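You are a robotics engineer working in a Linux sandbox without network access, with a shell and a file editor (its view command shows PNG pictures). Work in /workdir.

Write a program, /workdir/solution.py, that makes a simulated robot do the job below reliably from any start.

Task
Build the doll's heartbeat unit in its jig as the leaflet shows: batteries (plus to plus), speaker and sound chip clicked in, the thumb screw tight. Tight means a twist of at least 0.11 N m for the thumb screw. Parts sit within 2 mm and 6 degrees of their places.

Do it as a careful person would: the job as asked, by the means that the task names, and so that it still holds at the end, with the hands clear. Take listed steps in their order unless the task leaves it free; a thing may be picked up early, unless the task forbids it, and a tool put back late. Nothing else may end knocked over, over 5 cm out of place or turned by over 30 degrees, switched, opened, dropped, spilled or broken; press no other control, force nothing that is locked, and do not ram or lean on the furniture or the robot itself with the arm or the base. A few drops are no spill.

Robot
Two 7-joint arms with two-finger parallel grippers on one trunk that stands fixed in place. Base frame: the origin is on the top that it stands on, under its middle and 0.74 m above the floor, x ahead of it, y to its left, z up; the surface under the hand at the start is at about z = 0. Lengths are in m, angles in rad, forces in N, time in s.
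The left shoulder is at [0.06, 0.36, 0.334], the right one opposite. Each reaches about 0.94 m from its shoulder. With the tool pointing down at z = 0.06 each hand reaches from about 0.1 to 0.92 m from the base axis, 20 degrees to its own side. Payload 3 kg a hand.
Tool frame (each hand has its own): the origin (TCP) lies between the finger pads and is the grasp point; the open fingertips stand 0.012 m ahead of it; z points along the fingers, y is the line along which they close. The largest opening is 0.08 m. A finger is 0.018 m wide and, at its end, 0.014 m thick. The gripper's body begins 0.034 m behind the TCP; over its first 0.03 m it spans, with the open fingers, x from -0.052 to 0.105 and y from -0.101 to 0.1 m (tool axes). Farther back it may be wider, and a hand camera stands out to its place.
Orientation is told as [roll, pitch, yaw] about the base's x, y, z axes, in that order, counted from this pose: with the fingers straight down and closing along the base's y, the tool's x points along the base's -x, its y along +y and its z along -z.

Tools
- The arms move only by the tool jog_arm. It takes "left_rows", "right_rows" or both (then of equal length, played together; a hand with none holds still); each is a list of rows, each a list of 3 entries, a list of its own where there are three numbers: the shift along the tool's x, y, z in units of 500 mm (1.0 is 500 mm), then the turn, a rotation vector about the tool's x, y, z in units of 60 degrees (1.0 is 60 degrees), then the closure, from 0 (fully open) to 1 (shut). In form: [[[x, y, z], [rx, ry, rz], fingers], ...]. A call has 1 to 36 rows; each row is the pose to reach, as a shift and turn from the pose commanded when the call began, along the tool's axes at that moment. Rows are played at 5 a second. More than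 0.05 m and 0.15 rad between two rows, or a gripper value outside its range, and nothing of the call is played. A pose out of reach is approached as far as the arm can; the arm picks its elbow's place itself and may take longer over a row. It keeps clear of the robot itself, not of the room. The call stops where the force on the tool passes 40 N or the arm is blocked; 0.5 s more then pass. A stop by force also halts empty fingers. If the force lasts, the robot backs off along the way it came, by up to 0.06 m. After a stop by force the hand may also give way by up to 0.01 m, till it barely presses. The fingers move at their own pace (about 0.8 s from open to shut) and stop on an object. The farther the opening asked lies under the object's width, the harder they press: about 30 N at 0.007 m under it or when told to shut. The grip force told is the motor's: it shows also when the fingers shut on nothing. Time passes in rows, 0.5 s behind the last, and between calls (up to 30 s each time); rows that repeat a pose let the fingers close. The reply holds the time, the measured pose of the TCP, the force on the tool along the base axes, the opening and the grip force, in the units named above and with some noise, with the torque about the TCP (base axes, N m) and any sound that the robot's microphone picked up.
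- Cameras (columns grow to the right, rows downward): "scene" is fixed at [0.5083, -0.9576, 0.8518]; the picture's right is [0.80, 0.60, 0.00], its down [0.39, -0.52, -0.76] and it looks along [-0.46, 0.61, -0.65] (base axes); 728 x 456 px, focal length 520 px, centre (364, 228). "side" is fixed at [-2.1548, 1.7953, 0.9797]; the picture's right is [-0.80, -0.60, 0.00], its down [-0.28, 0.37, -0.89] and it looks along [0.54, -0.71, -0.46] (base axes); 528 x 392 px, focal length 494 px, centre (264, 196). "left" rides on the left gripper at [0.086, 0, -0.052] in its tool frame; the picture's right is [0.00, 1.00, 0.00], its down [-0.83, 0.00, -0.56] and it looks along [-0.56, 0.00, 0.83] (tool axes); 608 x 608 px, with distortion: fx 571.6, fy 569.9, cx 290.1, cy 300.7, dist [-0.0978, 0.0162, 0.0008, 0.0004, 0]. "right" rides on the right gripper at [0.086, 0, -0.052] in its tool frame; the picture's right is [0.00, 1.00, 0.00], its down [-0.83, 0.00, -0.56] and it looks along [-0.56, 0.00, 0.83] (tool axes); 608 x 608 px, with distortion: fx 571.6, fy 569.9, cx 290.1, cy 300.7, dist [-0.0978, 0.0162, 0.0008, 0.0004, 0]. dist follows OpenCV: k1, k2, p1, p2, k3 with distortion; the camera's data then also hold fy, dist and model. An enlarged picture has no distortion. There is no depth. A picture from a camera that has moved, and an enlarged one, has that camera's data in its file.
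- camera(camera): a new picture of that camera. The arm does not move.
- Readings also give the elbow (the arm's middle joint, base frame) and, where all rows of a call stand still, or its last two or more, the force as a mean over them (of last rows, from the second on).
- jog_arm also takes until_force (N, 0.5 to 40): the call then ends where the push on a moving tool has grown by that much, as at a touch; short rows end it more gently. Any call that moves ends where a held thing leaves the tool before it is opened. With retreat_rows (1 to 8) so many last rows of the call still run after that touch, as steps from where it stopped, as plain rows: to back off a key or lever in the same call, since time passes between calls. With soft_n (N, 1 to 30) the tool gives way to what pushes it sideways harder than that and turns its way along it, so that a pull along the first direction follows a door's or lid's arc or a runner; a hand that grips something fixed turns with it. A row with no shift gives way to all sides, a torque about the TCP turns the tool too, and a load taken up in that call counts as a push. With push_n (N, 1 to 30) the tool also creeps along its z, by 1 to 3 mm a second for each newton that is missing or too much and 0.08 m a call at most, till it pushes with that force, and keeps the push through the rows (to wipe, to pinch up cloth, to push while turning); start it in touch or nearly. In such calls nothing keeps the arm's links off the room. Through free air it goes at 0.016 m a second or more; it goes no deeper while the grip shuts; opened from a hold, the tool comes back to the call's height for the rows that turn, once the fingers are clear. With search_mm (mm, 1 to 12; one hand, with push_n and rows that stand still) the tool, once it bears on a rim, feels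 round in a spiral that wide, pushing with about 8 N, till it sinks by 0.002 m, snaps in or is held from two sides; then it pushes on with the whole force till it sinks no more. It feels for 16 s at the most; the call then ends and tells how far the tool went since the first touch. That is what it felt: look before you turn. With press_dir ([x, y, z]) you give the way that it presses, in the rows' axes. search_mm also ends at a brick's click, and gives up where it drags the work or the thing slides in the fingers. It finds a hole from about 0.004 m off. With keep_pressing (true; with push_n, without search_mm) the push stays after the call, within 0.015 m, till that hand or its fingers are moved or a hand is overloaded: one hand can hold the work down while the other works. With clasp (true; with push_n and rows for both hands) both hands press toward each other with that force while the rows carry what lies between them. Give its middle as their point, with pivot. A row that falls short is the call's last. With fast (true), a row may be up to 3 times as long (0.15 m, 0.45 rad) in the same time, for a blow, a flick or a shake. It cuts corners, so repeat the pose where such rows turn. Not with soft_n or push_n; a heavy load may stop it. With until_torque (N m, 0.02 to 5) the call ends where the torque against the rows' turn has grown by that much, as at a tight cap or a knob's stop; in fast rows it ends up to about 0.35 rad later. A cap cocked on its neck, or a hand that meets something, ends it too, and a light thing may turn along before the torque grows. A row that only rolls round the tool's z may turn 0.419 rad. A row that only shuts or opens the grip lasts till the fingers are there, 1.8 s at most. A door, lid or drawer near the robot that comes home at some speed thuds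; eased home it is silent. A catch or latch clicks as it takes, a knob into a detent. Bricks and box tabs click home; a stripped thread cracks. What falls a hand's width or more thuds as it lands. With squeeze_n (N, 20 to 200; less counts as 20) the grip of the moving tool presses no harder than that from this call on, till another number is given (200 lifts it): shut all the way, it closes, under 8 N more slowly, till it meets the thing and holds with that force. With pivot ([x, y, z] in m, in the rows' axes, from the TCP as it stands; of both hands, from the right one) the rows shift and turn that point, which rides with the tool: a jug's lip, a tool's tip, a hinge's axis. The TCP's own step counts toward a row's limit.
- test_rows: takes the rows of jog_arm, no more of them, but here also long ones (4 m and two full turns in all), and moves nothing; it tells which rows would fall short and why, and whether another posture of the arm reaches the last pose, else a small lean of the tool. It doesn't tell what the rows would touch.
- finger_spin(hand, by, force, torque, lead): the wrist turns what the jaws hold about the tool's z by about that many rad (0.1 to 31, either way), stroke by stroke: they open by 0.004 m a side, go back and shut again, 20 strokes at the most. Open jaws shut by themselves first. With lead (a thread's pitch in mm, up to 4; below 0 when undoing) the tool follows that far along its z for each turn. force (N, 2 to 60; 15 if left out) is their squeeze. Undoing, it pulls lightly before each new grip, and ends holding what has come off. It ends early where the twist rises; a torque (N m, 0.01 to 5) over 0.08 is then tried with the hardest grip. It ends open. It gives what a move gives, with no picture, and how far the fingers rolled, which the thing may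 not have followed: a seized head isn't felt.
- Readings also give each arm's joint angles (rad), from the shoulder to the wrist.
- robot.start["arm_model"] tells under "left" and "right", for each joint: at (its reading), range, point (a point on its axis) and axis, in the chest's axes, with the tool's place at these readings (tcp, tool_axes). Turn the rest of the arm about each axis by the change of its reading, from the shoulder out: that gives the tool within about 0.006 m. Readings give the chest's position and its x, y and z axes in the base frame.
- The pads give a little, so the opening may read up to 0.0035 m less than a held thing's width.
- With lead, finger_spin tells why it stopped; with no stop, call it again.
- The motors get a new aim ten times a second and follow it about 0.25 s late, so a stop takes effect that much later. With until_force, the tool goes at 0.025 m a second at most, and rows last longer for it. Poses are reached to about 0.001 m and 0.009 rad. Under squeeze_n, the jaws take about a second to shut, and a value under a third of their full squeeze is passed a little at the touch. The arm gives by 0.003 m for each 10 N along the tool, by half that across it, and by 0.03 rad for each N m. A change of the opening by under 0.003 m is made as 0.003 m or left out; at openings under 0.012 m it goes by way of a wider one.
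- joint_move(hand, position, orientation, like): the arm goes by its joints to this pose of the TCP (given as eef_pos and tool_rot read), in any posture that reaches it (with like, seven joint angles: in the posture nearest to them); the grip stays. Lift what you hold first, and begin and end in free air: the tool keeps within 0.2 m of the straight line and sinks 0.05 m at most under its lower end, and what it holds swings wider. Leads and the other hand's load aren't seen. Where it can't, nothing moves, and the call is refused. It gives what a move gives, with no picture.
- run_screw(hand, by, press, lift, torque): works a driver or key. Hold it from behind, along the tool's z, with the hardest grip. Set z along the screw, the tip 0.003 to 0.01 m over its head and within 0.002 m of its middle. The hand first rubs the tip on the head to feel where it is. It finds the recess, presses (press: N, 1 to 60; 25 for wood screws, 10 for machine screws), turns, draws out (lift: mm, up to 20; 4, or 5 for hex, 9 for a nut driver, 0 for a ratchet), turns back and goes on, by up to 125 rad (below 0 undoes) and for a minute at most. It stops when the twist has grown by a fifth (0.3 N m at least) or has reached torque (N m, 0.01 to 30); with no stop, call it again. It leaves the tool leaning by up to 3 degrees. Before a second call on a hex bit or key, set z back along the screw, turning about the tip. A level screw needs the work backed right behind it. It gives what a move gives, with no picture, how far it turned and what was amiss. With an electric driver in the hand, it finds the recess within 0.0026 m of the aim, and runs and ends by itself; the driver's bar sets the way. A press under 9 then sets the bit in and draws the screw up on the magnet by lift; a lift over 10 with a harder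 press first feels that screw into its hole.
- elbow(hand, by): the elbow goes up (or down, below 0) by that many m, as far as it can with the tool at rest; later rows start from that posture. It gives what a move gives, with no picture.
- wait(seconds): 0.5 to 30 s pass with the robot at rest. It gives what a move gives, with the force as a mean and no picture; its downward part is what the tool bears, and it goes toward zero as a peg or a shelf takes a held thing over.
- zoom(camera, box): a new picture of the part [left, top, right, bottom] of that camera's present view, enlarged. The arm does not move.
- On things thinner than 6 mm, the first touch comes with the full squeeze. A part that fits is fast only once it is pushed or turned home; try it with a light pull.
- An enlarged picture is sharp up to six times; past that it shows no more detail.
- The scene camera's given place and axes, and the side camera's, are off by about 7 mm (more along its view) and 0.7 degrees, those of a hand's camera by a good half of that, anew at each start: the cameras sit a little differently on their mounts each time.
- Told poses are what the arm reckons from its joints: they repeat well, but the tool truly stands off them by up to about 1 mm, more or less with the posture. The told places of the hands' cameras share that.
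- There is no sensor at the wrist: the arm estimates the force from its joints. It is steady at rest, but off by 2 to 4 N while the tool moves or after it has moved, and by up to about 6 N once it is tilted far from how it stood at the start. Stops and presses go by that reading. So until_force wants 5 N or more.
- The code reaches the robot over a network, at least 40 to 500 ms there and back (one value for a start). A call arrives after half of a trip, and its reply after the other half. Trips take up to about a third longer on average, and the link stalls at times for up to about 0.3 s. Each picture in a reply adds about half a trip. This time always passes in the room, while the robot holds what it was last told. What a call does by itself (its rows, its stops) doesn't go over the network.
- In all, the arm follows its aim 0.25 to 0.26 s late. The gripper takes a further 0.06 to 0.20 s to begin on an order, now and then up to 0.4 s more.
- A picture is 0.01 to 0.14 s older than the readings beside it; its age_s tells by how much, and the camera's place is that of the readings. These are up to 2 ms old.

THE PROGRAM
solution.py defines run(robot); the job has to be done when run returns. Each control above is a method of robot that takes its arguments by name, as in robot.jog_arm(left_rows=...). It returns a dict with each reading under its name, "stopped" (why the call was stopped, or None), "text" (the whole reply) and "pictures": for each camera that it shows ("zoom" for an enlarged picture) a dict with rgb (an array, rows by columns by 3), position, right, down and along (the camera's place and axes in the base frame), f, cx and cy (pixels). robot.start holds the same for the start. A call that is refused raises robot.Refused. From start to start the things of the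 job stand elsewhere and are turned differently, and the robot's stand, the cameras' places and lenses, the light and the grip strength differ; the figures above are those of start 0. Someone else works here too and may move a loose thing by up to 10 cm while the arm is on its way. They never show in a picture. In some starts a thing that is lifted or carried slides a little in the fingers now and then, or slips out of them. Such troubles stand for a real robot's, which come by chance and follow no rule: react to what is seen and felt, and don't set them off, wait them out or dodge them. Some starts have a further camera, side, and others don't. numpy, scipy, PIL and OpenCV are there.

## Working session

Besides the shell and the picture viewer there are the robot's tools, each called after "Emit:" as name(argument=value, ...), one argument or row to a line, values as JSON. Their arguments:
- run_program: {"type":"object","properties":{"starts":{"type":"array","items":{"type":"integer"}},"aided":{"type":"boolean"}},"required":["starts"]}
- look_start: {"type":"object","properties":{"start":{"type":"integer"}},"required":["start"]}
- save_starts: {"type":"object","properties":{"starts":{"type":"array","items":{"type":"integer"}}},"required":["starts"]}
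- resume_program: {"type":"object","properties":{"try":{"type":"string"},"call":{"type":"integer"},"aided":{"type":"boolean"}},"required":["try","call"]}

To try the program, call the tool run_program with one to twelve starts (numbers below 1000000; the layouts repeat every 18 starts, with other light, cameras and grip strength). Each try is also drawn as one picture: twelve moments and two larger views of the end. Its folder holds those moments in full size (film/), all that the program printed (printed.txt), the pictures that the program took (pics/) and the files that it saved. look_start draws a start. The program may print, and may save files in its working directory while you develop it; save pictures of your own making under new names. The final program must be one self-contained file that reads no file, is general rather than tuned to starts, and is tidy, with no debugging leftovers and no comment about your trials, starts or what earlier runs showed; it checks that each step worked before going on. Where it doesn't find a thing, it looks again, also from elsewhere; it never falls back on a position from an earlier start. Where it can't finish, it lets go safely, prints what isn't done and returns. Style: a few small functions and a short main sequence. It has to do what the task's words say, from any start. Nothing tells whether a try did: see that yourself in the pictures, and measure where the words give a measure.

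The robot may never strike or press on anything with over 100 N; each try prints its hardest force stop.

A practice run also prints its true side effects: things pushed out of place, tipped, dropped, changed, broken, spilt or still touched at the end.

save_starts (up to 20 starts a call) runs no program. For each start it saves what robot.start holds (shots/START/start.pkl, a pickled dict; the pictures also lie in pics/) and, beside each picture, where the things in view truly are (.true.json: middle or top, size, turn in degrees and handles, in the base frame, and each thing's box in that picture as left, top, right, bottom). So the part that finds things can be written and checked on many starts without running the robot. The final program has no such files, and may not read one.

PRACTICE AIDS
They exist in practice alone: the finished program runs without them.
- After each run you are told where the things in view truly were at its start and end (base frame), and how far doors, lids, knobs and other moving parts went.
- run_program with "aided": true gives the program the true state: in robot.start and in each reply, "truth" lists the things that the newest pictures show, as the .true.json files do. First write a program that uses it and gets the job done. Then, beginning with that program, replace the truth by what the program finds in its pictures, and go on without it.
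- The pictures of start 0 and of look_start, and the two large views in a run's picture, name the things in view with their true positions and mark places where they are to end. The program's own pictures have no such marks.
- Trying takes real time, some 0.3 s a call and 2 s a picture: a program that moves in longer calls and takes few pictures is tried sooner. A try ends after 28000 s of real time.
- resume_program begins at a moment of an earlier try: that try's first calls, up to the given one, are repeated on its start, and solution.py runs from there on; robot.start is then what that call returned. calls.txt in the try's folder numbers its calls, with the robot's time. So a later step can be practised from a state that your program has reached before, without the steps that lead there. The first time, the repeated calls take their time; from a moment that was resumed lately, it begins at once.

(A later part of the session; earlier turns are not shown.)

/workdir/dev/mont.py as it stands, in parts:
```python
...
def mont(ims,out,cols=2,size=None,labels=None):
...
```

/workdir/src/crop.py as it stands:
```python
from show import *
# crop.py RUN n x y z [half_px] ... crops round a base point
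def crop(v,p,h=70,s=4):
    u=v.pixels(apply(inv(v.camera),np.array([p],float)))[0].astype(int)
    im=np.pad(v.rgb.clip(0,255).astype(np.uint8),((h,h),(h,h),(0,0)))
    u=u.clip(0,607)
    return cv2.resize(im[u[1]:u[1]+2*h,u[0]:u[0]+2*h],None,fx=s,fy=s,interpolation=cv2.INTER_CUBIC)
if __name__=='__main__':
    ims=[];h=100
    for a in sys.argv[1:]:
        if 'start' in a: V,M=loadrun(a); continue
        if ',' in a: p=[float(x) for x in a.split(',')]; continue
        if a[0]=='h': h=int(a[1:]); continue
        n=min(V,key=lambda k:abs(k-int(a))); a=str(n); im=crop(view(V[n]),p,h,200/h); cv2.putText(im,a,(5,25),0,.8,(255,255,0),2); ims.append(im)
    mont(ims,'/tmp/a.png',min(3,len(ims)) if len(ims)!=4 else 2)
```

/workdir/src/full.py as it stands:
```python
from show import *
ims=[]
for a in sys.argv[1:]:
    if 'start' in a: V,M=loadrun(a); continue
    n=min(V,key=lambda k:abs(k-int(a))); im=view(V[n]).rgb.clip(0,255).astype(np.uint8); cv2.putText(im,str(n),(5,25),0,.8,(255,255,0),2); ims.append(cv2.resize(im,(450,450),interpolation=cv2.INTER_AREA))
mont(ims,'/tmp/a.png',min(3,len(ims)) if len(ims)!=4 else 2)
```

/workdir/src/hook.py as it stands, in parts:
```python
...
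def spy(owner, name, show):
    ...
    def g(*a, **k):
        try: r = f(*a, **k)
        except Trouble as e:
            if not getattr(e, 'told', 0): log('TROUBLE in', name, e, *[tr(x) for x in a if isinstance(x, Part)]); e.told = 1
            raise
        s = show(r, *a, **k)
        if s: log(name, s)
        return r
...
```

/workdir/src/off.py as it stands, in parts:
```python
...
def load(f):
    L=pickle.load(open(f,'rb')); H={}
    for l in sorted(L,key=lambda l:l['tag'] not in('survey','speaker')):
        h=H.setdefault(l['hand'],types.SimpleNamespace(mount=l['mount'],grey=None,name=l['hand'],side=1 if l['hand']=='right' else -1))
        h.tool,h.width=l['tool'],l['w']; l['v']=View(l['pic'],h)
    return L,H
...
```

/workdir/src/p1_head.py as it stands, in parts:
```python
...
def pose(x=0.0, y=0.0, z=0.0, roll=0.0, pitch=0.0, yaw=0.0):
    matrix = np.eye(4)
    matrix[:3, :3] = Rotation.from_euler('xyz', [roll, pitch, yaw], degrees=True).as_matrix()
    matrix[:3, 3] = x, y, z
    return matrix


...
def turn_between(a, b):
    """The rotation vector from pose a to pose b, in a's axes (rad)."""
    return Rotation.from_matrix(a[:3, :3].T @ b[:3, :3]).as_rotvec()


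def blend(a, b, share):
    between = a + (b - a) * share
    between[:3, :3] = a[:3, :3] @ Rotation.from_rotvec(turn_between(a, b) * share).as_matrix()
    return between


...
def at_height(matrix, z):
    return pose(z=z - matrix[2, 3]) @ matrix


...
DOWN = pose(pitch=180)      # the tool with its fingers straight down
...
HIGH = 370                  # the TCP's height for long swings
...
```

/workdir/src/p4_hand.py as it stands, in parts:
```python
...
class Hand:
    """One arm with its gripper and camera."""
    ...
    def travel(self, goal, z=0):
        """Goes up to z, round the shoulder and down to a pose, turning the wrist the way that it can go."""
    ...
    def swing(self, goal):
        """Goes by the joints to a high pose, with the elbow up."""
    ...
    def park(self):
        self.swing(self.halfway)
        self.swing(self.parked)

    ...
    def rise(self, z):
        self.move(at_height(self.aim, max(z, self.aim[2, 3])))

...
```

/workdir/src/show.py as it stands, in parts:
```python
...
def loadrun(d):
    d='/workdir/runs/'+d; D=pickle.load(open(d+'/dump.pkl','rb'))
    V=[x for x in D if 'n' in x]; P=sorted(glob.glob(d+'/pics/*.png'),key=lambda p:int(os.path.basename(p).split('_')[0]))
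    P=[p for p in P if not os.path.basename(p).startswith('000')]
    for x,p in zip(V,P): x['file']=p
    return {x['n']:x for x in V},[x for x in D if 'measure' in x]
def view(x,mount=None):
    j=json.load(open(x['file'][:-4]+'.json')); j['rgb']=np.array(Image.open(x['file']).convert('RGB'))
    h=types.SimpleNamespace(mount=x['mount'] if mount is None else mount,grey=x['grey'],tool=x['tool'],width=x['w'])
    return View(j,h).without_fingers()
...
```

```bash
cd /workdir; for s in 9 0; do echo == $s; egrep 'TROUBLE|STOP|SHORT|REFUSED|Error|DONE|DROPPED|snatch' runs/031_start$s/out.txt | sed 's/; the commanded.*//; s/TROUBLE in //; s/np.float64//g; s/  */ /g' | awk '{k=substr($0,9,40); if (c[k]++<2) print}' | cut -c1-200; done
```

```text
== 9
 202 107 build_in DONE case
 223 119 STOP jog_arm stopped in row 10 (right hand): the held thing left the tool
 223 119 move the right arm did not get through
 298 159 build_in DONE first battery
 317 169 close_on the fingers do not get round the second battery (353 -176 12-26 y1 t0) (449 -369 -2-17 y1 t63)
 360 196 close_on the fingers do not get round the second battery (353 -176 12-26 y1 t0) (449 -369 -2-17 y1 t63)
 366 199 STOP jog_arm stopped in row 15 (right hand): the force on the tool passed its limit at 40 N (the readings are from after the stop)
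 366 199 move the right arm did not get through
 420 231 snatch right w 0.0 [ 450.3 -368.9 62.4 0.1 -0.3 -89. ]
 474 263 snatch right w 0.0 [ 449.5 -368.8 57.3 0.2 -0.1 -89.4]
 528 295 snatch right w 0.0 [ 449.5 -368.7 54.2 -0.1 -0. 90.1]
 580 327 snatch right w 0.0 [ 448.9 -370. 50.2 0. -0. -90. ]
 636 359 snatch right w 0.0 [ 450.3 -368.7 49.2 0.1 -0.1 90.5]
 688 391 snatch right w 0.0 [ 450.7 -368.6 43.8 0.1 0.1 -89. ]
 744 423 snatch right w 0.0 [ 450. -368.3 38.6 0.4 0.2 -90.3]
 800 455 snatch right w 0.0 [ 449.3 -368.6 35.6 0.1 -0.1 89.2]
 802 457 build_in the second battery would not go in (353 -176 12-26 y1 t0) (449 -369 -2-17 y1 t63)
== 0
 139 63 build_in DONE case
 187 84 build_in DONE first battery
 236 106 build_in DONE second battery
 284 127 build_in DONE board
 311 140 DROPPED sound chip
 404 179 snatch left w 22.6 [207. -17.6 24.5 0.3 0.1 100.2]
 404 179 fetch there is no room round the sound chip (208 -20 12-24 y4 t89)
 527 233 DROPPED sound chip
 678 295 build_in DONE sound chip
 707 308 DROPPED speaker
 837 362 SHORT ['right hand out of reach, approached as far as the arm can: row 13 (row 13: joint 4 at its end (1 is at the shoulder); short by 0.004 m and 0.0 rad)'] [-1.504, -0.168, -0.024, 2.159, -
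 841 365 DROPPED speaker
 845 369 SHORT ['right hand out of reach, approached as far as the arm can: row 1 (row 1: joint 4 at its end (1 is at the shoulder); short by 0.035 m and 0.0 rad)'] [-1.504, -0.168, -0.024, 2.159, -0.
 915 392 SHORT ["left hand out of reach, approached as far as the arm can: row 7 (row 7: the arm would meet the robot's body; short by 0.0 m and 0.122 rad)"] [1.548, 0.483, -0.204, 2.105, 0.171, 0.571
 967 416 build_in DONE speaker
 995 428 STOP jog_arm stopped in row 6 (left hand): the held thing left the tool
 995 428 move the left arm did not get through
1053 455 SHORT ["right hand out of reach, approached as far as the arm can: row 15 (row 15: the arm would meet the robot's body; short by 0.013 m and 0.0 rad)"] [-1.513, -0.171, -0.017, 2.166, -0.003,
1054 456 SHORT ["right hand out of reach, approached as far as the arm can: row 1 (row 1: the arm would meet the robot's body; short by 0.013 m and 0.0 rad)"] [-1.513, -0.171, -0.017, 2.166, -0.003, 1
1054 456 move the right arm did not get through
1066 461 snatch right w 0.0 [125.3 11.9 57.9 0.1 0.1 -96.8]
1120 487 move the right arm did not get through
1132 492 snatch right w 0.0 [125.1 11.8 58.6 0. -0. -96.3]
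1194 523 snatch right w 0.0 [125.3 12.1 57.4 0.2 0.2 83.4]
1256 554 snatch right w 0.0 [125. 12. 59. 0.2 0.2 -96.6]
1317 585 snatch right w 0.0 [125.1 11.6 58. -0.1 -0.2 82.9]
1376 616 snatch right w 0.0 [125.4 12.8 56.5 0.1 0. 82.7]
1434 647 snatch right w 0.0 [125.5 12.1 56.6 0.2 0.3 83.2]
1493 678 snatch right w 0.0 [125.1 12.1 56.9 -0.1 -0.4 83.7]
1552 709 snatch right w 0.0 [126. 11.7 55.4 0.3 -0.2 83.1]
1556 712 build_in the lid would not go in (125 12 0-28 y-6 t0)
```

```bash
cd /workdir; sed -n '/ 202 107/,/ 366 199 TROUBLE/p' runs/031_start9/out.txt | grep -v ' spot \| measure case' | sed 's/; the commanded.*//; s/TROUBLE in //; s/np.float64//g; s/  */ /g' | cut -c1-215; cd src; OMP_NUM_THREADS=1 python full.py 031_start9 115 125 166 168 190 194
```

```text
 202 107 build_in DONE case
 202 107 find first battery [ 411.1 -454.2 6.6 0. 0. -0.3] (368 -455 6-20 y0 t0) (412 -455 6-20 y0 t0)
 202 107 choose ---- first battery [ 411.1 -454.2 6.6 0. 0. -0.3] [ 2.5 0. 14. 0. -0. 0. ]
 212 113 measure first battery [ 412.9 -453.6 3.2 -0.4 0. -1. ] d[ 1.9 0.6 -3.4 -0.4 0. -0.7] L 0.77 (368 -455 6-20 y0 t0) (412 -455 6-20 y0 t0)
 215 115 measure first battery [ 412.1 -454.4 5.2 -0.6 -0. -1. ] d[-0.8 -0.8 2. -0.2 -0. -0. ] L 0.78 0.73 (368 -455 6-20 y0 t0) (412 -455 6-20 y0 t0)
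 219 117 probe 0.1 () at [ 414.8 -454.3 19.3 0.1 -0. -1.1] e[ 0.3 -0.2]
 220 118 close_on w 49.1 [0.2 0. 0. 0. 0. 0. ]
 223 119 STOP jog_arm stopped in row 10 (right hand): the held thing left the tool
 223 119 move the right arm did not get through
 234 121 probe 0.2 (6, 3) at [340.5 -49.8 12.6 -0.1 -0. 90. ] e[0.4 0.2]
 252 136 find first battery [ 367.5 -455.9 1.8 0. 0. 0.1] (368 -455 6-20 y0 t0) (449 -369 -2-17 y1 t63)
 259 138 choose ---- first battery [ 367.5 -455.9 1.8 0. 0. 0.1] [ 2.5 0. 14. 0. -0. 0. ]
 269 144 measure first battery [ 369.3 -453.2 2.7 -0.3 -0. -0.2] d[ 1.8 2.6 1. -0.3 -0. -0.3] L 0.80 (368 -455 6-20 y0 t0) (449 -369 -2-17 y1 t63)
 271 146 measure first battery [ 367.6 -455.8 6.2 -0.4 -0. -0.4] d[-1.7 -2.6 3.4 -0.1 -0. -0.2] L 0.70 0.84 (368 -455 6-20 y0 t0) (449 -369 -2-17 y1 t63)
 275 148 probe 0.4 () at [ 370.2 -455.4 20.6 -0.1 -0. -0.6] e[0. 0.3]
 276 149 close_on w 49.1 [ 0.3 0. -0.3 0. 0. 0. ]
 282 151 measure first battery [ 352.8 -176.3 50.8 -0. -0.1 0.3] d[ 0.1 0.1 2.6 -0.2 0. 0. ] L 0.65 (353 -176 50-64 y1 t0) (449 -369 -2-17 y1 t63)
 282 151 check_hold slid -0.6 w 49.1
 288 153 probe 10.6 (6, 1.5) at [ 355.9 -176.1 34.3 0.1 -0.1 0.2] touch e[0.4 0.5]
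 297 158 HEARD heard: snap
 297 158 probe 19.7 (12, 1) at [ 352.1 -176.5 38.2 0.1 -0.1 0.2] touch e[-0.5 0.1]
 298 159 build_in DONE first battery
 298 159 find second battery [ 448.9 -369.4 1.6 0. 0. -0.1] (353 -176 12-26 y1 t0) (449 -369 -2-17 y1 t63)
 298 159 choose ---- second battery [ 448.9 -369.4 1.6 0. 0. -0.1] [-2.5 0. 14. 0. -0. 0. ]
 311 165 measure second battery [ 449.4 -368.5 -2.1 0.1 -0. 0.3] d[ 0.5 0.8 -3.7 0.1 -0. 0.4] L 0.71 (353 -176 12-26 y1 t0) (449 -369 -2-17 y1 t63)
 314 167 measure second battery [ 448.8 -369.1 -0.6 -0.2 -0. 1.1] d[-0.5 -0.6 1.5 -0.3 -0. 0.8] L 0.70 0.83 (353 -176 12-26 y1 t0) (449 -369 -2-17 y1 t63)
 317 169 probe 4.6 () at [ 446.2 -369. 18. -0.2 -0.1 1.1] touch e[-0.2 0.2]
 317 169 close_on the fingers do not get round the second battery (353 -176 12-26 y1 t0) (449 -369 -2-17 y1 t63)
 337 184 find second battery [ 450.1 -368.9 -1.2 0. 0. 0.7] (353 -176 12-26 y1 t0) (449 -369 -2-17 y1 t63)
 344 186 choose ---- second battery [ 450.1 -368.9 -1.2 0. 0. 0.7] [-2.5 0. 14. 0. -0. 0. ]
 354 192 measure second battery [ 449.4 -368.6 -1.7 0.1 -0. 0.4] d[-0.8 0.3 -0.4 0.1 -0. -0.2] L 0.72 (353 -176 12-26 y1 t0) (449 -369 -2-17 y1 t63)
 356 194 measure second battery [ 448.9 -369.2 -0.3 -1.5 0. 0.3] d[-0.5 -0.6 1.3 -1.6 -0. -0.1] L 0.71 0.82 (353 -176 12-26 y1 t0) (449 -369 -2-17 y1 t63)
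 360 196 probe 4.5 () at [ 445.8 -369.2 18.2 -0.1 -0.1 0.1] touch e[-0.5 -0.1]
 360 196 close_on the fingers do not get round the second battery (353 -176 12-26 y1 t0) (449 -369 -2-17 y1 t63)
 366 199 STOP jog_arm stopped in row 15 (right hand): the force on the tool passed its limit at 40 N (the readings are from after the stop)
 366 199 move the right arm did not get through
```

View /tmp/a.png

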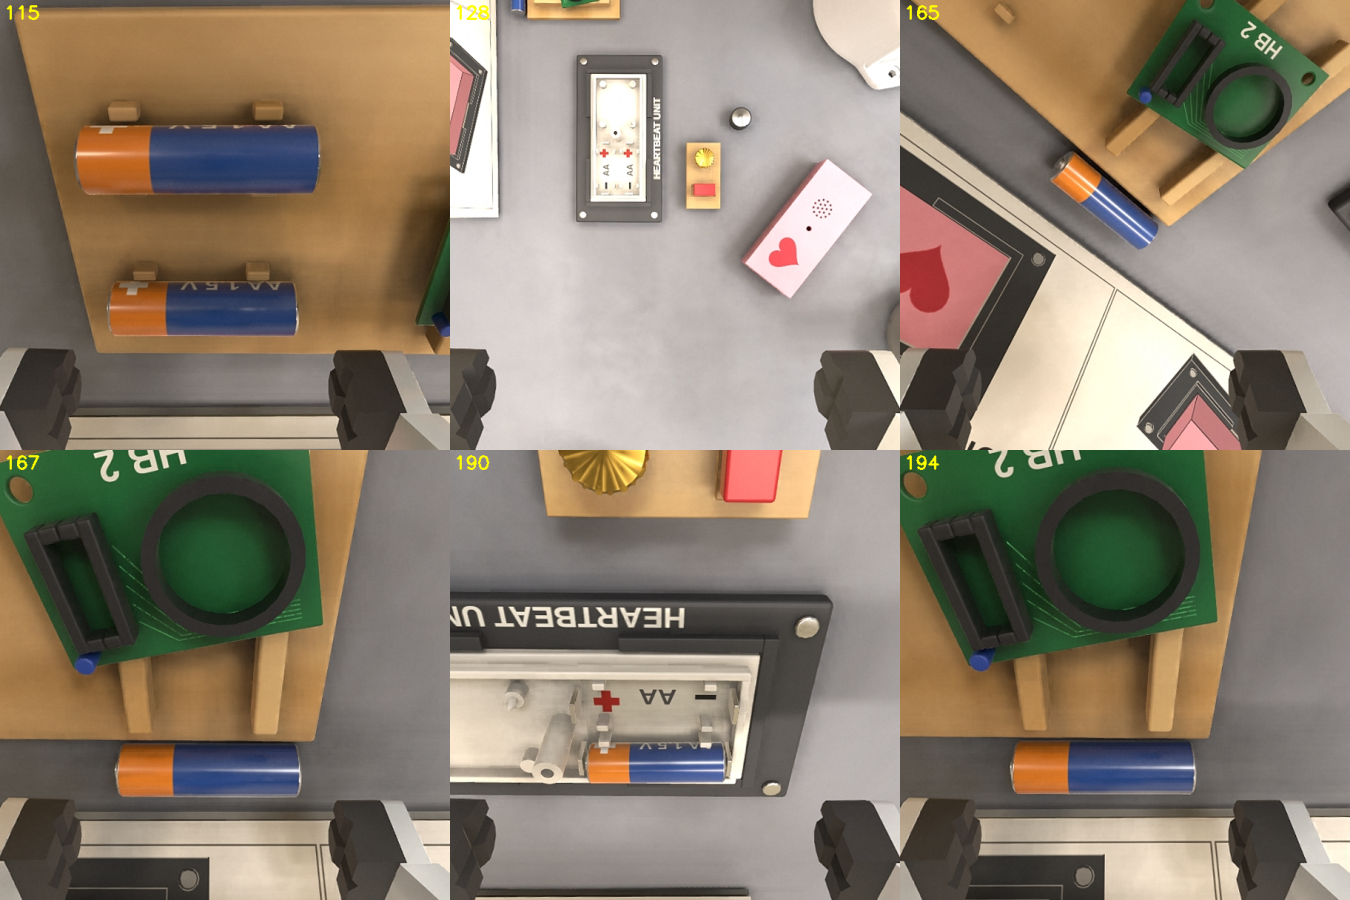

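```bash
cd /workdir
sed -n '/ 995 428 TROUBLE/,/1066 461 snatch/p' runs/031_start0/out.txt | grep -v ' spot \| measure case' | sed 's/; the commanded.*//; s/TROUBLE in //; s/np.float64//g; s/  */ /g' | cut -c1-170; python - <<'E'
import json,glob
for s in (0,9,14):
    for t in json.load(open(glob.glob(f'shots/{s}/pics/*scene*.true.json')[0])):
        if 'leaflet' in t['name']: print({k:v for k,v in t.items() if k!='box'})
E
cd src; OMP_NUM_THREADS=1 python full.py 031_start0 7 9 11 13 15 424 426 453 440
```

```text
 995 428 move the left arm did not get through
1028 446 find lid [125.3 12. -1.1 0. 0. -6.6] (125 12 0-28 y-6 t0)
1036 447 move off [-1.3 0.3 1.7]
1037 448 choose ---- lid [125.3 12. -1.1 0. 0. -6.6] [ 0. 0. 21. 0. -0. 90.]
1049 454 measure lid [124.3 12.4 0.3 -0. 0.1 -6.2] d[-1.1 0.4 1.4 -0. 0.1 0.4] L 0.93 (125 12 0-28 y-6 t0)
1053 455 SHORT ["right hand out of reach, approached as far as the arm can: row 15 (row 15: the arm would meet the robot's body; short by 0.013 m and 0.0 rad)"] [-1.513, 
1054 456 SHORT ["right hand out of reach, approached as far as the arm can: row 1 (row 1: the arm would meet the robot's body; short by 0.013 m and 0.0 rad)"] [-1.513, -0
1054 456 move the right arm did not get through
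1065 460 SHORT ["right hand out of reach, approached as far as the arm can: row 8 (row 8: the arm would meet the robot's body; short by 0.003 m and 0.0 rad)"] [-1.513, -0
1065 460 probe 44.6 (6, 3) at [125. 12.4 58. 0.1 0.1 -96.8] e[-0.4 0.5]
1066 461 snatch right w 0.0 [125.3 11.9 57.9 0.1 0.1 -96.8]Traceback (most recent call last):
  File "<stdin>", line 4, in <module>
TypeError: string indices must be integers, not 'str'
```

View /tmp/a.png

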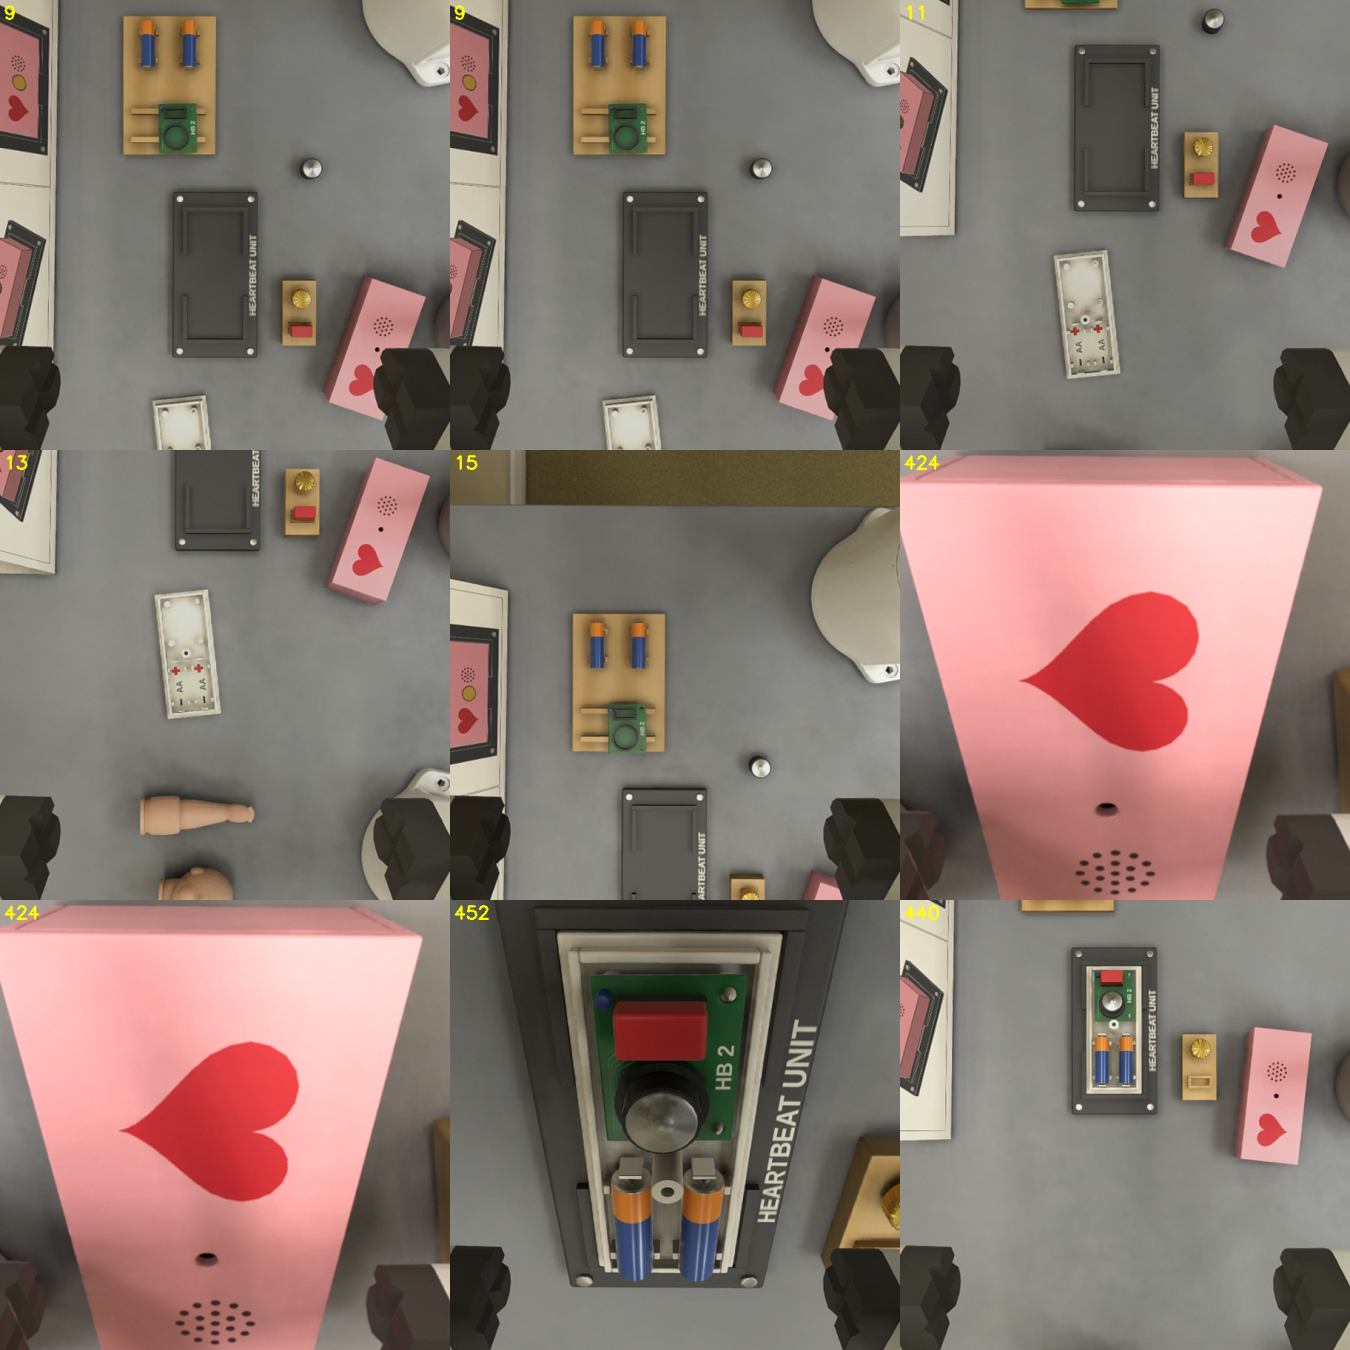

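```bash
cd /workdir; python - <<'E'
import json,glob
for s in (0,9,14):
    j=json.load(open(glob.glob(f'shots/{s}/pics/*scene*.true.json')[0])); L=[v for v in j.values() if isinstance(v,list)][0]
    for t in L:
        if 'leaflet' in t['name']: print({k:v for k,v in t.items() if k!='box'})
E
cat > src/e5.py <<'E'

import re
def run(robot):
    R, L = Hand(robot, 'right'), Hand(robot, 'left')
    R.rise(HIGH); L.rise(HIGH); R.park(); L.swing(L.over_work)
    L.travel(pose(250, 0, 130, yaw=-90) @ DOWN)
    def ok(p):
        path = [at_height(blend(L.aim, p, .5), 130), at_height(p, 130), p]
        rows = [[((inv(L.aim) @ p)[:3, 3] / 500).tolist(), (turn_between(L.aim, p) * 3 / np.pi).tolist(), 0.1] for p in path]
        return 'row 3' not in robot.test_rows(left_rows=rows)['text']
    for yaw, z in (-90, 21), (-90, 60), (-90, 110), (0, 21), (0, 100), (-180, 21), (-135, 21):
        s = ''
        for y in (-90, -60, -40, -20, 0, 20, 40, 60):
            lo, hi = 60, 220
            for _ in range(5):
                m = (lo + hi) / 2
                if ok(pose(m, y, z, yaw=yaw) @ DOWN): hi = m
                else: lo = m
            s += ' %d:%d' % (y, hi)
        print(yaw, z, s)
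E
cd src; cat p1_head.py p2_shapes.py p3_view.py p4_hand.py e5.py > ../solution.py
```

```text
{'name': 'leaflet', 'centre': [0.559, -0.155, 0.133], 'size': [0.42, 0.193, 0.265], 'yaw': -91.0, 'tilt': 0, 'foot_top_z': [0.0, 0.265]}
{'name': 'leaflet', 'centre': [0.569, -0.333, 0.133], 'size': [0.42, 0.193, 0.265], 'yaw': -89.0, 'tilt': 0, 'foot_top_z': [0.0, 0.265]}
{'name': 'leaflet', 'centre': [0.546, 0.04, 0.133], 'size': [0.42, 0.193, 0.265], 'yaw': -81.0, 'tilt': 0, 'foot_top_z': [0.0, 0.265]}
```

Emit:
run_program(
  starts=[13],
  aided=true,
)

```text
start 13: the program ran to its end; ended at 90 s after 286 calls; force stops 0; side effects: none; picture: runs/032_start13/film.png
truly, at the start (base frame, m): heartbeat case middle [0.387, 0.136, 0.014], turned -59.0 degrees; circuit board middle [0.344, -0.222, 0.018], turned -88.0 degrees; heartbeat lid middle [0.222, 0.161, 0.014], turned -124.0 degrees; battery middle [0.318, -0.305, 0.013], turned -90.0 degrees; battery middle [0.362, -0.305, 0.013], turned -90.0 degrees; speaker middle [0.22, -0.199, 0.007], turned -74.0 degrees; sound chip middle [0.2, -0.004, 0.019], turned -90.0 degrees; thumb screw middle [0.2, -0.037, 0.015], turned -90.0 degrees; leaflet middle [0.569, -0.18, 0.133], turned -94.0 degrees; hollow doll leg middle [0.309, 0.312, 0.016], turned -90.0 degrees; hollow doll head middle [0.31, 0.395, 0.031], turned -90.0 degrees
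truly, at the end (base frame, m): heartbeat case middle [0.387, 0.136, 0.014], turned -59.0 degrees; circuit board middle [0.344, -0.222, 0.018], turned -88.0 degrees; heartbeat lid middle [0.222, 0.161, 0.014], turned -124.0 degrees; battery middle [0.318, -0.305, 0.013], turned -90.0 degrees; battery middle [0.362, -0.305, 0.013], turned -90.0 degrees; speaker middle [0.22, -0.199, 0.007], turned -74.0 degrees; thumb screw middle [0.2, -0.037, 0.015], turned -90.0 degrees; hollow doll leg middle [0.309, 0.312, 0.016], turned -90.0 degrees; leaflet middle [0.569, -0.18, 0.133], turned -94.0 degrees; hollow doll head middle [0.31, 0.395, 0.031], turned -90.0 degrees
-90 21  -90:65 -60:85 -40:125 -20:135 0:65 20:135 40:125 60:90
-90 60  -90:65 -60:65 -40:85 -20:120 0:65 20:120 40:115 60:65
-90 110  -90:65 -60:65 -40:85 -20:110 0:65 20:110 40:65 60:65
0 21  -90:65 -60:65 -40:125 -20:145 0:145 20:145 40:130 60:65
0 100  -90:65 -60:65 -40:65 -20:65 0:65 20:65 40:65 60:65
-180 21  -90:65 -60:65 -40:75 -20:90 0:90 20:90 40:80 60:65
-135 21  -90:105 -60:120 -40:115 -20:105 0:95 20:85 40:80 60:65
```

```bash
cd /workdir; cat > dev/r <<'E'
#!/bin/bash
# rescue-related lines of a run (repeats folded): r RUN [from regex] [regex] [cols]
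cd /workdir/runs; sed -n "/${2:-DROPPED\|left the tool}/,\$p" $1/out.txt | egrep "${3:-DROPPED|tell_lie|TROUBLE|STOP|REFUSED|SHORT|pass_on|DONE|Error|snatch}" | sed 's/; the commanded.*//; s/TROUBLE in //; s/np.float64//g; s/  */ /g; s/thumb //g; s/sound //g; s/ -*0\.[0-9]* -*0\.[0-9]* / /' | awk '{k=$3 $4 $5 $6 $7 $8 $9; if (c[k]++<2) print}' | cut -c1-${4:-125}
E
dev/r 031_start14; echo; dev/r 031_start17 'DROPPED thumb'
```

```text
 430 183 DROPPED chip
 543 236 tell_lie this is not the chip
 590 259 tell_lie chip@90 [ 159.3 175.7 18.5 -145. ] L 0.46 0.44 0.44 (235 -3 0-22 y-20 t90)
 634 274 snatch right w 0.0 [159.2 175.2 39.7 150.2]
 634 274 fetch there is no room round the chip (235 -3 0-22 y-20 t90)
 709 315 find the chip is nowhere to be seen (235 -3 0-22 y-20 t90) (235 -3 0-22 y-20 t90) (235 -3 0-22 y-20 t90)
 761 338 tell_lie chip@90 [ 160.1 174.3 20.1 -136.8] L 0.49 0.54 0.45 (235 -3 0-22 y-20 t90)
 805 353 snatch right w 0.0 [159.9 172.6 39.8 90.1]
 805 353 fetch there is no room round the chip (235 -3 0-22 y-20 t90)
 850 376 tell_lie chip@90 [ 165.8 173.9 19.4 -140.5] L 0.48 0.54 0.46 (235 -3 0-22 y-20 t90)
 892 391 snatch right w 0.0 [162.7 176.5 39.6 140.1]
 938 414 tell_lie chip@90 [ 165.9 172.7 22.1 -142. ] L 0.49 0.46 0.44 (235 -3 0-22 y-20 t90)
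 981 429 snatch right w 0.0 [165.2 173.6 39.7 79.8]
1026 452 tell_lie chip@90 [ 165.4 178. 17.2 -138. ] L 0.45 0.45 0.47 (235 -3 0-22 y-20 t90)
1071 467 snatch right w 0.0 [165.6 178.6 39.6 170. ]
1115 490 tell_lie chip@90 [ 165.3 179. 17.4 -135.2] L 0.49 0.45 0.46 (235 -3 0-22 y-20 t90)
1159 505 snatch right w 0.0 [166.1 178.8 39.7 0.1]
1204 528 tell_lie chip@90 [ 165.4 179.3 16.7 -132.3] L 0.49 0.41 0.45 (235 -3 0-22 y-20 t90)
1248 543 snatch right w 0.0 [164.3 181.2 39.8 80.1]
1250 545 build_in the chip would not go in (235 -3 0-22 y-20 t90)

1056 502 DROPPED screw
1121 526 tell_lie screw@180 [231.9 -5.3 0. 0.1] L 0.86 0.43 0.72 (232 -5 0-20 y57 t176)
1137 530 measure the screw is not where it should be (232 -5 0-20 y57 t176)
1151 535 snatch right w 18.7 [232.6 -5.5 13.9 0. ]
1155 536 STOP jog_arm stopped in row 19 (right hand): the held thing left the tool
1155 536 move the right arm did not get through
1220 559 tell_lie screw@180 [277.6 69.7 0. -0. ] L 0.91 0.91 0.73 (253 84 0-28 y132 t114)
1272 582 pass_on left [ 0.7 0. -0. 180. ]
1277 585 DROPPED screw
1352 612 tell_lie screw@90 [236.8 -37. 1.9 93. ] L 0.84 0.53 0.62 (239 -36 -3-22 y-172 t90)
1368 617 snatch right w 18.3 [233.7 -37. 13.1 179.9]
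1368 617 fetch there is no room round the screw (239 -37 -2-22 y179 t90)
1443 642 tell_lie screw@90 [280.2 97.1 0. -2.7] L 0.89 0.91 0.90 (280 94 -3-22 y88 t90)
1462 650 close_on the fingers missed the screw (196 181 -4-24 y-129 t90)
1472 655 snatch right w 0.0 [280.6 97.6 13.6 159.8]
1539 678 tell_lie screw@90 [194.3 179.4 0. 141.7] L 0.83 0.86 0.84 (195 181 -4-24 y-129 t90)
1563 687 STOP joint_move stopped (right hand): the held thing left the tool
1563 687 pass_on the right arm did not get through (110 288 -2-29 y-154 t103)
1676 728 find the screw is nowhere to be seen (100 287 -10-24 y160 t50) (100 287 -10-24 y160 t50) (100 287 -10-24 y160 t50) (
1819 769 find the screw is nowhere to be seen (100 287 -10-24 y160 t50) (100 287 -10-24 y160 t50) (100 287 -10-24 y160 t50) (
1983 812 build_in the screw would not go in (100 287 -10-24 y160 t50)
```

```bash
cd /workdir; for s in 13 2; do echo == $s; dev/r 031_start$s '' 'DROPPED|tell_lie|TROUBLE|STOP|REFUSED|SHORT|close_on|DONE|Error|snatch' 105 | grep -v 'no room'; done; echo; sed -n '/1443 642 tell/,/1462 650 TROUBLE/p;/1539 678 tell/,/1563 687 STOP/p' runs/031_start17/out.txt | sed 's/  */ /g; s/thumb //' | cut -c1-150
```

```text
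== 13
 533 238 DROPPED chip
 592 265 tell_lie chip@90 [ 231.3 41.9 3.1 -174.5] L 0.30 0.61 0.43 (231 44 -3-15 y-176 t54)
 625 278 close_on the fingers missed the chip (231 38 0-12 y-176 t90)
 636 283 snatch left w 22.8 [231.3 41.7 13.5 -60.1]
 705 311 tell_lie chip@90 [301.9 95.9 0. 154.3] L 0.87 0.95 0.89 (301 97 0-12 y155 t90)
 719 318 close_on w 16.8 [0.1 0. 0. 0. ]
 740 329 close_on w 21.0 [ -0.1 0. 0. 0. ]
 758 337 DROPPED chip
 821 364 tell_lie chip [233.5 -42. 1.9 6. ] L 0.75 0.68 0.69 (233 -42 0-23 y5 t156)
 842 374 move the right arm did not get through
 856 380 snatch right w 11.4 [232.8 -42.1 14. 0.1]
 912 405 tell_lie chip@180 [300.3 100.7 0. 89.7] L 0.66 0.56 0.68 (299 101 0-15 y89 t180)
 929 412 close_on w 16.5 [0.2 0. 0. 0. ]
 952 423 close_on w 21.0 [ -0.4 0. 0. 0. ]
 993 440 build_in DONE chip
1019 451 close_on w 20.4 [0.2 0. 0. 0. ]
1022 453 DROPPED speaker
1108 483 tell_lie speaker [ 216.1 -169. 3.9 -0. ] L 0.92 0.86 0.93 (217 -169 0-14 y16 t0)
1136 494 close_on w 20.4 [0.1 0. 0. 0. ]
1141 497 DROPPED speaker
1224 527 tell_lie speaker [ 278.1 -196.2 0.2 1.6 1.3 0. ] L 0.88 (279 -196 0-14 y15 t0)
1250 538 close_on w 20.4 [ -0.2 0. 0. 0. ]
1274 549 build_in DONE speaker
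1314 565 close_on w 58.5 [ -0.3 0. 0. 0. ]
1344 576 build_in DONE lid
1369 587 close_on w 18.3 [0.1 0. 0. 0. ]
1372 589 DROPPED screw
1444 613 tell_lie screw@180 [237. -43.1 4.7 -0.2] L 0.85 0.53 0.88 (234 -43 -1-27 y-8 t150)
1467 618 snatch right w 18.6 [234. -42.9 13.2 0.1]
1593 656 tell_lie screw@180 [283.2 106. 0. -0. ] L 0.91 0.87 0.80 (279 101 -1-27 y82 t150)
1612 663 close_on w 8.1 [0.5 0. 0. 0. ]
1636 674 close_on w 18.3 [-0.5 0. 0. 0. ]
1656 682 DROPPED screw
1738 709 tell_lie screw@90 [225.7 -34. 0. 88.2] L 0.86 0.75 0.88 (228 -34 -3-22 y178 t90)
1756 714 snatch right w 0.0 [227.6 -31.5 31.8 170.2]
1827 737 tell_lie screw@90 [225.9 -33.1 0. 81.5] L 0.78 0.69 0.84 (229 -34 -3-22 y170 t90)
1844 742 snatch right w 18.9 [ 232.2 -33.4 13.6 -180. ]
1925 767 tell_lie screw@90 [279.2 105.3 0. -5.9] L 0.86 0.92 0.83 (278 102 -3-22 y83 t90)
1944 774 close_on w 8.4 [0. 0. 0. 0. ]
1965 785 close_on w 18.6 [ -0. 0. 0. 0. ]
2103 803 check_home the screw is not home (290 -60 33-51 y86 t0)
2232 842 tell_lie screw [290. -60. 33.1 -1.3 3.7 -0. ] L 0.67 (290 -60 33-51 y86 t0)
2251 849 close_on w 18.6 [0. 0. 0. 0. ]
2286 857 build_in DONE screw
== 2
 258 123 STOP jog_arm stopped in row 13 (right hand): the held thing left the tool
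 258 123 move the right arm did not get through
 296 144 measure the jig is not where it should be 
 346 172 close_on w 8.7 [ -0.1 0. 0. 0. ]
 365 182 build_in DONE case
 404 198 close_on w 48.9 [-0.2 0. 0. 0. ]
 427 208 build_in DONE first battery
 449 219 close_on w 48.9 [-0.1 0. 0. 0. ]
 472 229 build_in DONE second battery
 498 240 close_on w 25.2 [0.7 0. 0. 0. ]
 518 250 build_in DONE board
 541 261 close_on w 21.0 [-0. 0. 0. 0.]
 544 263 DROPPED chip
 601 290 tell_lie chip@90 [211.3 45.7 0. 33.2] L 0.90 0.75 0.80 (212 44 0-12 y32 t90)
 614 295 snatch right w 21.0 [211.4 45.2 13.7 120.2]
 669 320 tell_lie chip@90 [280.1 100.2 0. 2.4] L 0.86 0.76 0.69 (280 99 0-12 y2 t90)
 682 327 close_on w 16.8 [0.4 0. 0. 0. ]
 702 338 close_on w 21.0 [0.5 0. 0. 0. ]
 718 346 DROPPED chip
 780 373 tell_lie chip [ 253.7 -64.6 9.5 1.2 2.3 -179.8] L 0.71 (253 -65 7-28 y0 t17)
 793 380 close_on w 21.0 [0.8 0. 0. 0. ]
 832 399 build_in DONE chip
 872 415 close_on w 20.7 [ -0.2 0. 0. 0. ]
 875 417 DROPPED speaker
 959 447 tell_lie speaker [ 160.9 -133. -0.9 0. ] L 0.94 0.94 0.94 (160 -133 0-14 y9 t0)
 985 458 close_on w 20.1 [ -0.4 0. 0. 0. ]
 990 461 DROPPED speaker
1061 488 tell_lie speaker [225.6 -69. 0.7 1.7 ] L 0.90 0.92 0.80 (225 -70 0-14 y14 t0)
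1079 495 close_on w 20.7 [-0. 0. 0. 0. ]
1106 507 build_in DONE speaker
1131 518 close_on w 58.5 [ -0.1 0. 0. 0. ]
1153 528 build_in DONE lid
1178 539 close_on w 18.3 [0.1 0. 0. 0. ]
1180 541 DROPPED screw
1260 568 tell_lie screw@180 [ 162.8 -108.6 0. -0. ] L 0.65 0.88 0.89 (162 -109 0-19 y29 t180)
1277 572 measure the screw is not where it should be (162 -109 0-19 y29 t180)
1288 577 snatch left w 18.6 [ 163.1 -109.3 13.3 -99.8]
1423 618 tell_lie screw@180 [279.2 99.9 0. -0.3] L 0.84 0.89 0.68 (279 100 0-19 y40 t180)
1436 622 measure the screw is not where it should be (279 100 0-19 y40 t180)
1449 627 snatch right w 18.6 [279.5 99.9 13.6 170. ]
1573 665 tell_lie screw@180 [339.5 126.9 0. 0. ] L 0.86 0.90 0.79 (340 126 0-19 y-40 t180)
1594 672 close_on w 8.4 [0.4 0. 0. 0. ]
1617 683 close_on w 18.3 [-0. 0. 0. 0. ]
1637 691 DROPPED screw
1717 718 tell_lie screw@50 [225.7 -60.6 0. 123.3] L 0.84 0.76 0.78 (227 -61 -8-22 y147 t50)
1735 723 snatch right w 18.6 [223.1 -59.3 13.4 160. ]
1739 724 STOP jog_arm stopped in row 18 (right hand): the held thing left the tool
1739 724 move the right arm did not get through
1806 747 tell_lie screw@180 [396.4 67.7 0. 0. ] L 0.89 0.89 0.89 (353 61 0-31 y-125 t125)
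1826 754 STOP jog_arm stopped in row 1 (right hand): the force on the tool passed its limit at 44 N (the 
1826 754 close_on w 8.1 [0.9 0. 2.2 0. ]
1829 755 REFUSED joint_move it found no way there; nothing moved {'hand': 'right', 'position': [(0.39), (
1850 765 close_on w 18.3 [-0.3 0. 0. 0. ]
1990 783 build_in DONE screw

1443 642 tell_lie screw@90 [280.2 97.1 -0.4 0. 0. -2.7] L 0.89 0.91 0.90 (280 94 -3-22 y88 t90)
1443 642 choose ---- screw [280.2 97.1 -0.4 0. 0. -2.7] [ 0. -12.2 13.8 0. -0. 90. ]
1451 644 measure screw@90 [277.7 98.1 -4.1 0.8 0.1 -4.7] d[-2.5 0.8 -3.8 0.8 0.1 -2. ] L 0.90 (280 94 -3-22 y88 t90)
1455 646 measure screw@90 [279.7 97.5 -0.6 1.4 0.1 -5.4] d[ 2.1 -0.4 3.5 0.7 0. -0.8] L 0.91 0.92 (280 94 -3-22 y88 t90)
1459 648 probe 0.3 () at [278.8 85.7 13.5 0.2 -0.2 84.8] e[0.5 0.3]
1462 650 TROUBLE in close_on the fingers missed the screw (196 181 -4-24 y-129 t90)
1539 678 tell_lie screw@90 [194.3 179.4 0. 0. 0. 141.7] L 0.83 0.86 0.84 (195 181 -4-24 y-129 t90)
1539 678 choose ---- screw [194.3 179.4 0. 0. 0. 141.7] [ 0. -12.2 13.8 0. -0. 90. ]
1548 680 measure screw@90 [193.4 178.9 -0.9 1. -0. 143.7] d[ 0.3 0.9 -1. 1. -0. 2. ] L 0.91 (195 181 -4-24 y-129 t90)
1552 682 measure screw@90 [193.3 178.8 -0.7 1.5 -0. 143.5] d[ 0. 0.2 0.3 0.5 0. -0.2] L 0.91 0.93 (195 181 -4-24 y-129 t90)
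1556 684 probe 0.2 () at [ 200.6 188.8 13.3 0.1 -0. -126.7] e[0.1 0.1]
1557 685 close_on w 8.1 [-0.2 0. 0.1 0. 0. 0. ]
1563 687 HEARD heard: thud
1563 687 STOP joint_move stopped (right hand): the held thing left the tool; the commanded pose is now the measured one
1563 687 TROUBLE in pass_on the right arm did not get through (110 288 -2-29 y-154 t103)
1583 702 spot screw 0.38 [ 59.9 -495.9 16.2]
1583 702 spot screw@90 0.37 [ 63.5 -494.1 23.4]
1583 702 spot screw@180 0.37 [ 56.6 -500.7 17.7]
1583 702 spot screw@50 0.38 [ 59. -496.4 20.6]
1617 703 move off [-0.6 0.8 -2.5]
1629 715 spot screw 0.48 [ 426.5 -469.1 -5.6]
1629 715 spot screw@90 0.45 [ 427.5 -468.6 -2.5]
1629 715 spot screw@180 0.47 [ 426.7 -469.2 3.3]
1629 715 spot screw@50 0.49 [ 426.9 -470.3 -1.5]
1676 728 spot screw 0.30 [ 145.7 -472.6 19.2]
1676 728 spot screw@90 0.32 [ 130.4 -494.6 -11.9]
1676 728 spot screw@180 0.33 [ 123.5 -498. -14.9]
1676 728 spot screw@50 0.31 [ 130.2 -493.3 -7.4]
1676 728 TROUBLE in find the screw is nowhere to be seen (100 287 -10-24 y160 t50) (100 287 -10-24 y160 t50) (100 287 -10-24 y160 t50) (100 287 -10-24
1726 743 spot screw 0.42 [ 65.1 -491.8 21.2]
1726 743 spot screw@90 0.39 [ 62.2 -492.9 19.8]
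1726 743 spot screw@180 0.38 [ 56.9 -496.4 17.9]
1726 743 spot screw@50 0.41 [ 61.1 -494.4 21.9]
1759 744 move off [-1. 0.2 -1.3]
1772 756 spot screw 0.40 [ 111.5 -469.2 -3.6]
1772 756 spot screw@90 0.39 [ 110.3 -470.5 -4.5]
1772 756 spot screw@180 0.40 [ 109.6 -470.4 2.6]
1772 756 spot screw@50 0.41 [ 109.3 -471.8 -3.3]
1805 757 move off [-1.9 0.6 -0.9]
1819 769 spot screw 0.42 [ 449.4 -468.7 25.9]
1819 769 spot screw@90 0.33 [ 459.3 -488.2 -5.8]
1819 769 spot screw@180 0.37 [ 452.2 -475.3 23.8]
1819 769 spot screw@50 0.41 [ 451.2 -471. 28.8]
1819 769 TROUBLE in find the screw is nowhere to be seen (100 287 -10-24 y160 t50) (100 287 -10-24 y160 t50) (100 287 -10-24 y160 t50) (100 287 -10-24
1854 772 move off [ 0.2 0.6 -1.4]
1868 784 spot screw 0.35 [ 55.9 -497.7 7.9]
1868 784 spot screw@90 0.36 [ 41.8 -512.4 -14.6]
1868 784 spot screw@180 0.36 [ 42.6 -510.6 -6.5]
1868 784 spot screw@50 0.36 [ 44.6 -510.8 -9.1]
1914 797 spot screw 0.34 [ 109.5 -468.8 -5.6]
1914 797 spot screw@90 0.33 [ 109.5 -468.2 -1.8]
1914 797 spot screw@180 0.33 [ 110.3 -468.3 5.1]
1914 797 spot screw@50 0.34 [ 109.2 -469.9 -1. ]
1938 798 move off [ 0.2 0.5 -2.4]
1951 810 spot screw 0.36 [ 126.6 -473.5 -16.5]
1951 810 spot screw@90 0.36 [ 132.2 -468.6 -3.9]
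1951 810 spot screw@180 0.36 [ 123.3 -475.3 -11.1]
1951 810 spot screw@50 0.37 [ 128.3 -472.8 -7.7]
1951 810 TROUBLE in find the screw is nowhere to be seen (100 287 -10-24 y160 t50) (100 287 -10-24 y160 t50) (100 287 -10-24 y160 t50) (100 287 -10-24
1983 812 TROUBLE in build_in the screw would not go in (100 287 -10-24 y160 t50)
1987 813 END cpu 758
```

```bash
cd /workdir/src; grep -B1 'screw is not home' ../runs/031_start13/out.txt | sed 's/  */ /g' | cut -c1-170; cat > t12.py <<'E'
from crop import *
ims=[]
for run,n,p,h in (('031_start2',570,(162,-109,9),90),('031_start2',572,(162,-109,9),150),('031_start2',622,(279,100,9),150),('031_start17',530,(232,-5,9),150),('031_start13',611,(234,-43,9),110),('031_start13',803,(290,-60,45),150)):
    V,M=loadrun(run); n=min(V,key=lambda k:abs(k-n)); v=view(V[n]); a=crop(v,p,h,110/h)
    v.rgb=np.dstack([v.gold,v.gold,v.clear==0])*255.
    ims+=[a,crop(v,p,h,110/h)]
mont(ims,'/tmp/a.png',4)
E
OMP_NUM_THREADS=1 python t12.py
```

```text
2103 803 measure thumb screw [289.5 -59.8 33.3 0.6 -0.2 0.1] d[-2.1 1.4 0.3 0.4 -0.1 -0. ] L 0.62 0.84 (290 -60 33-51 y86 t0)
2103 803 TROUBLE in check_home the thumb screw is not home (290 -60 33-51 y86 t0)
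```

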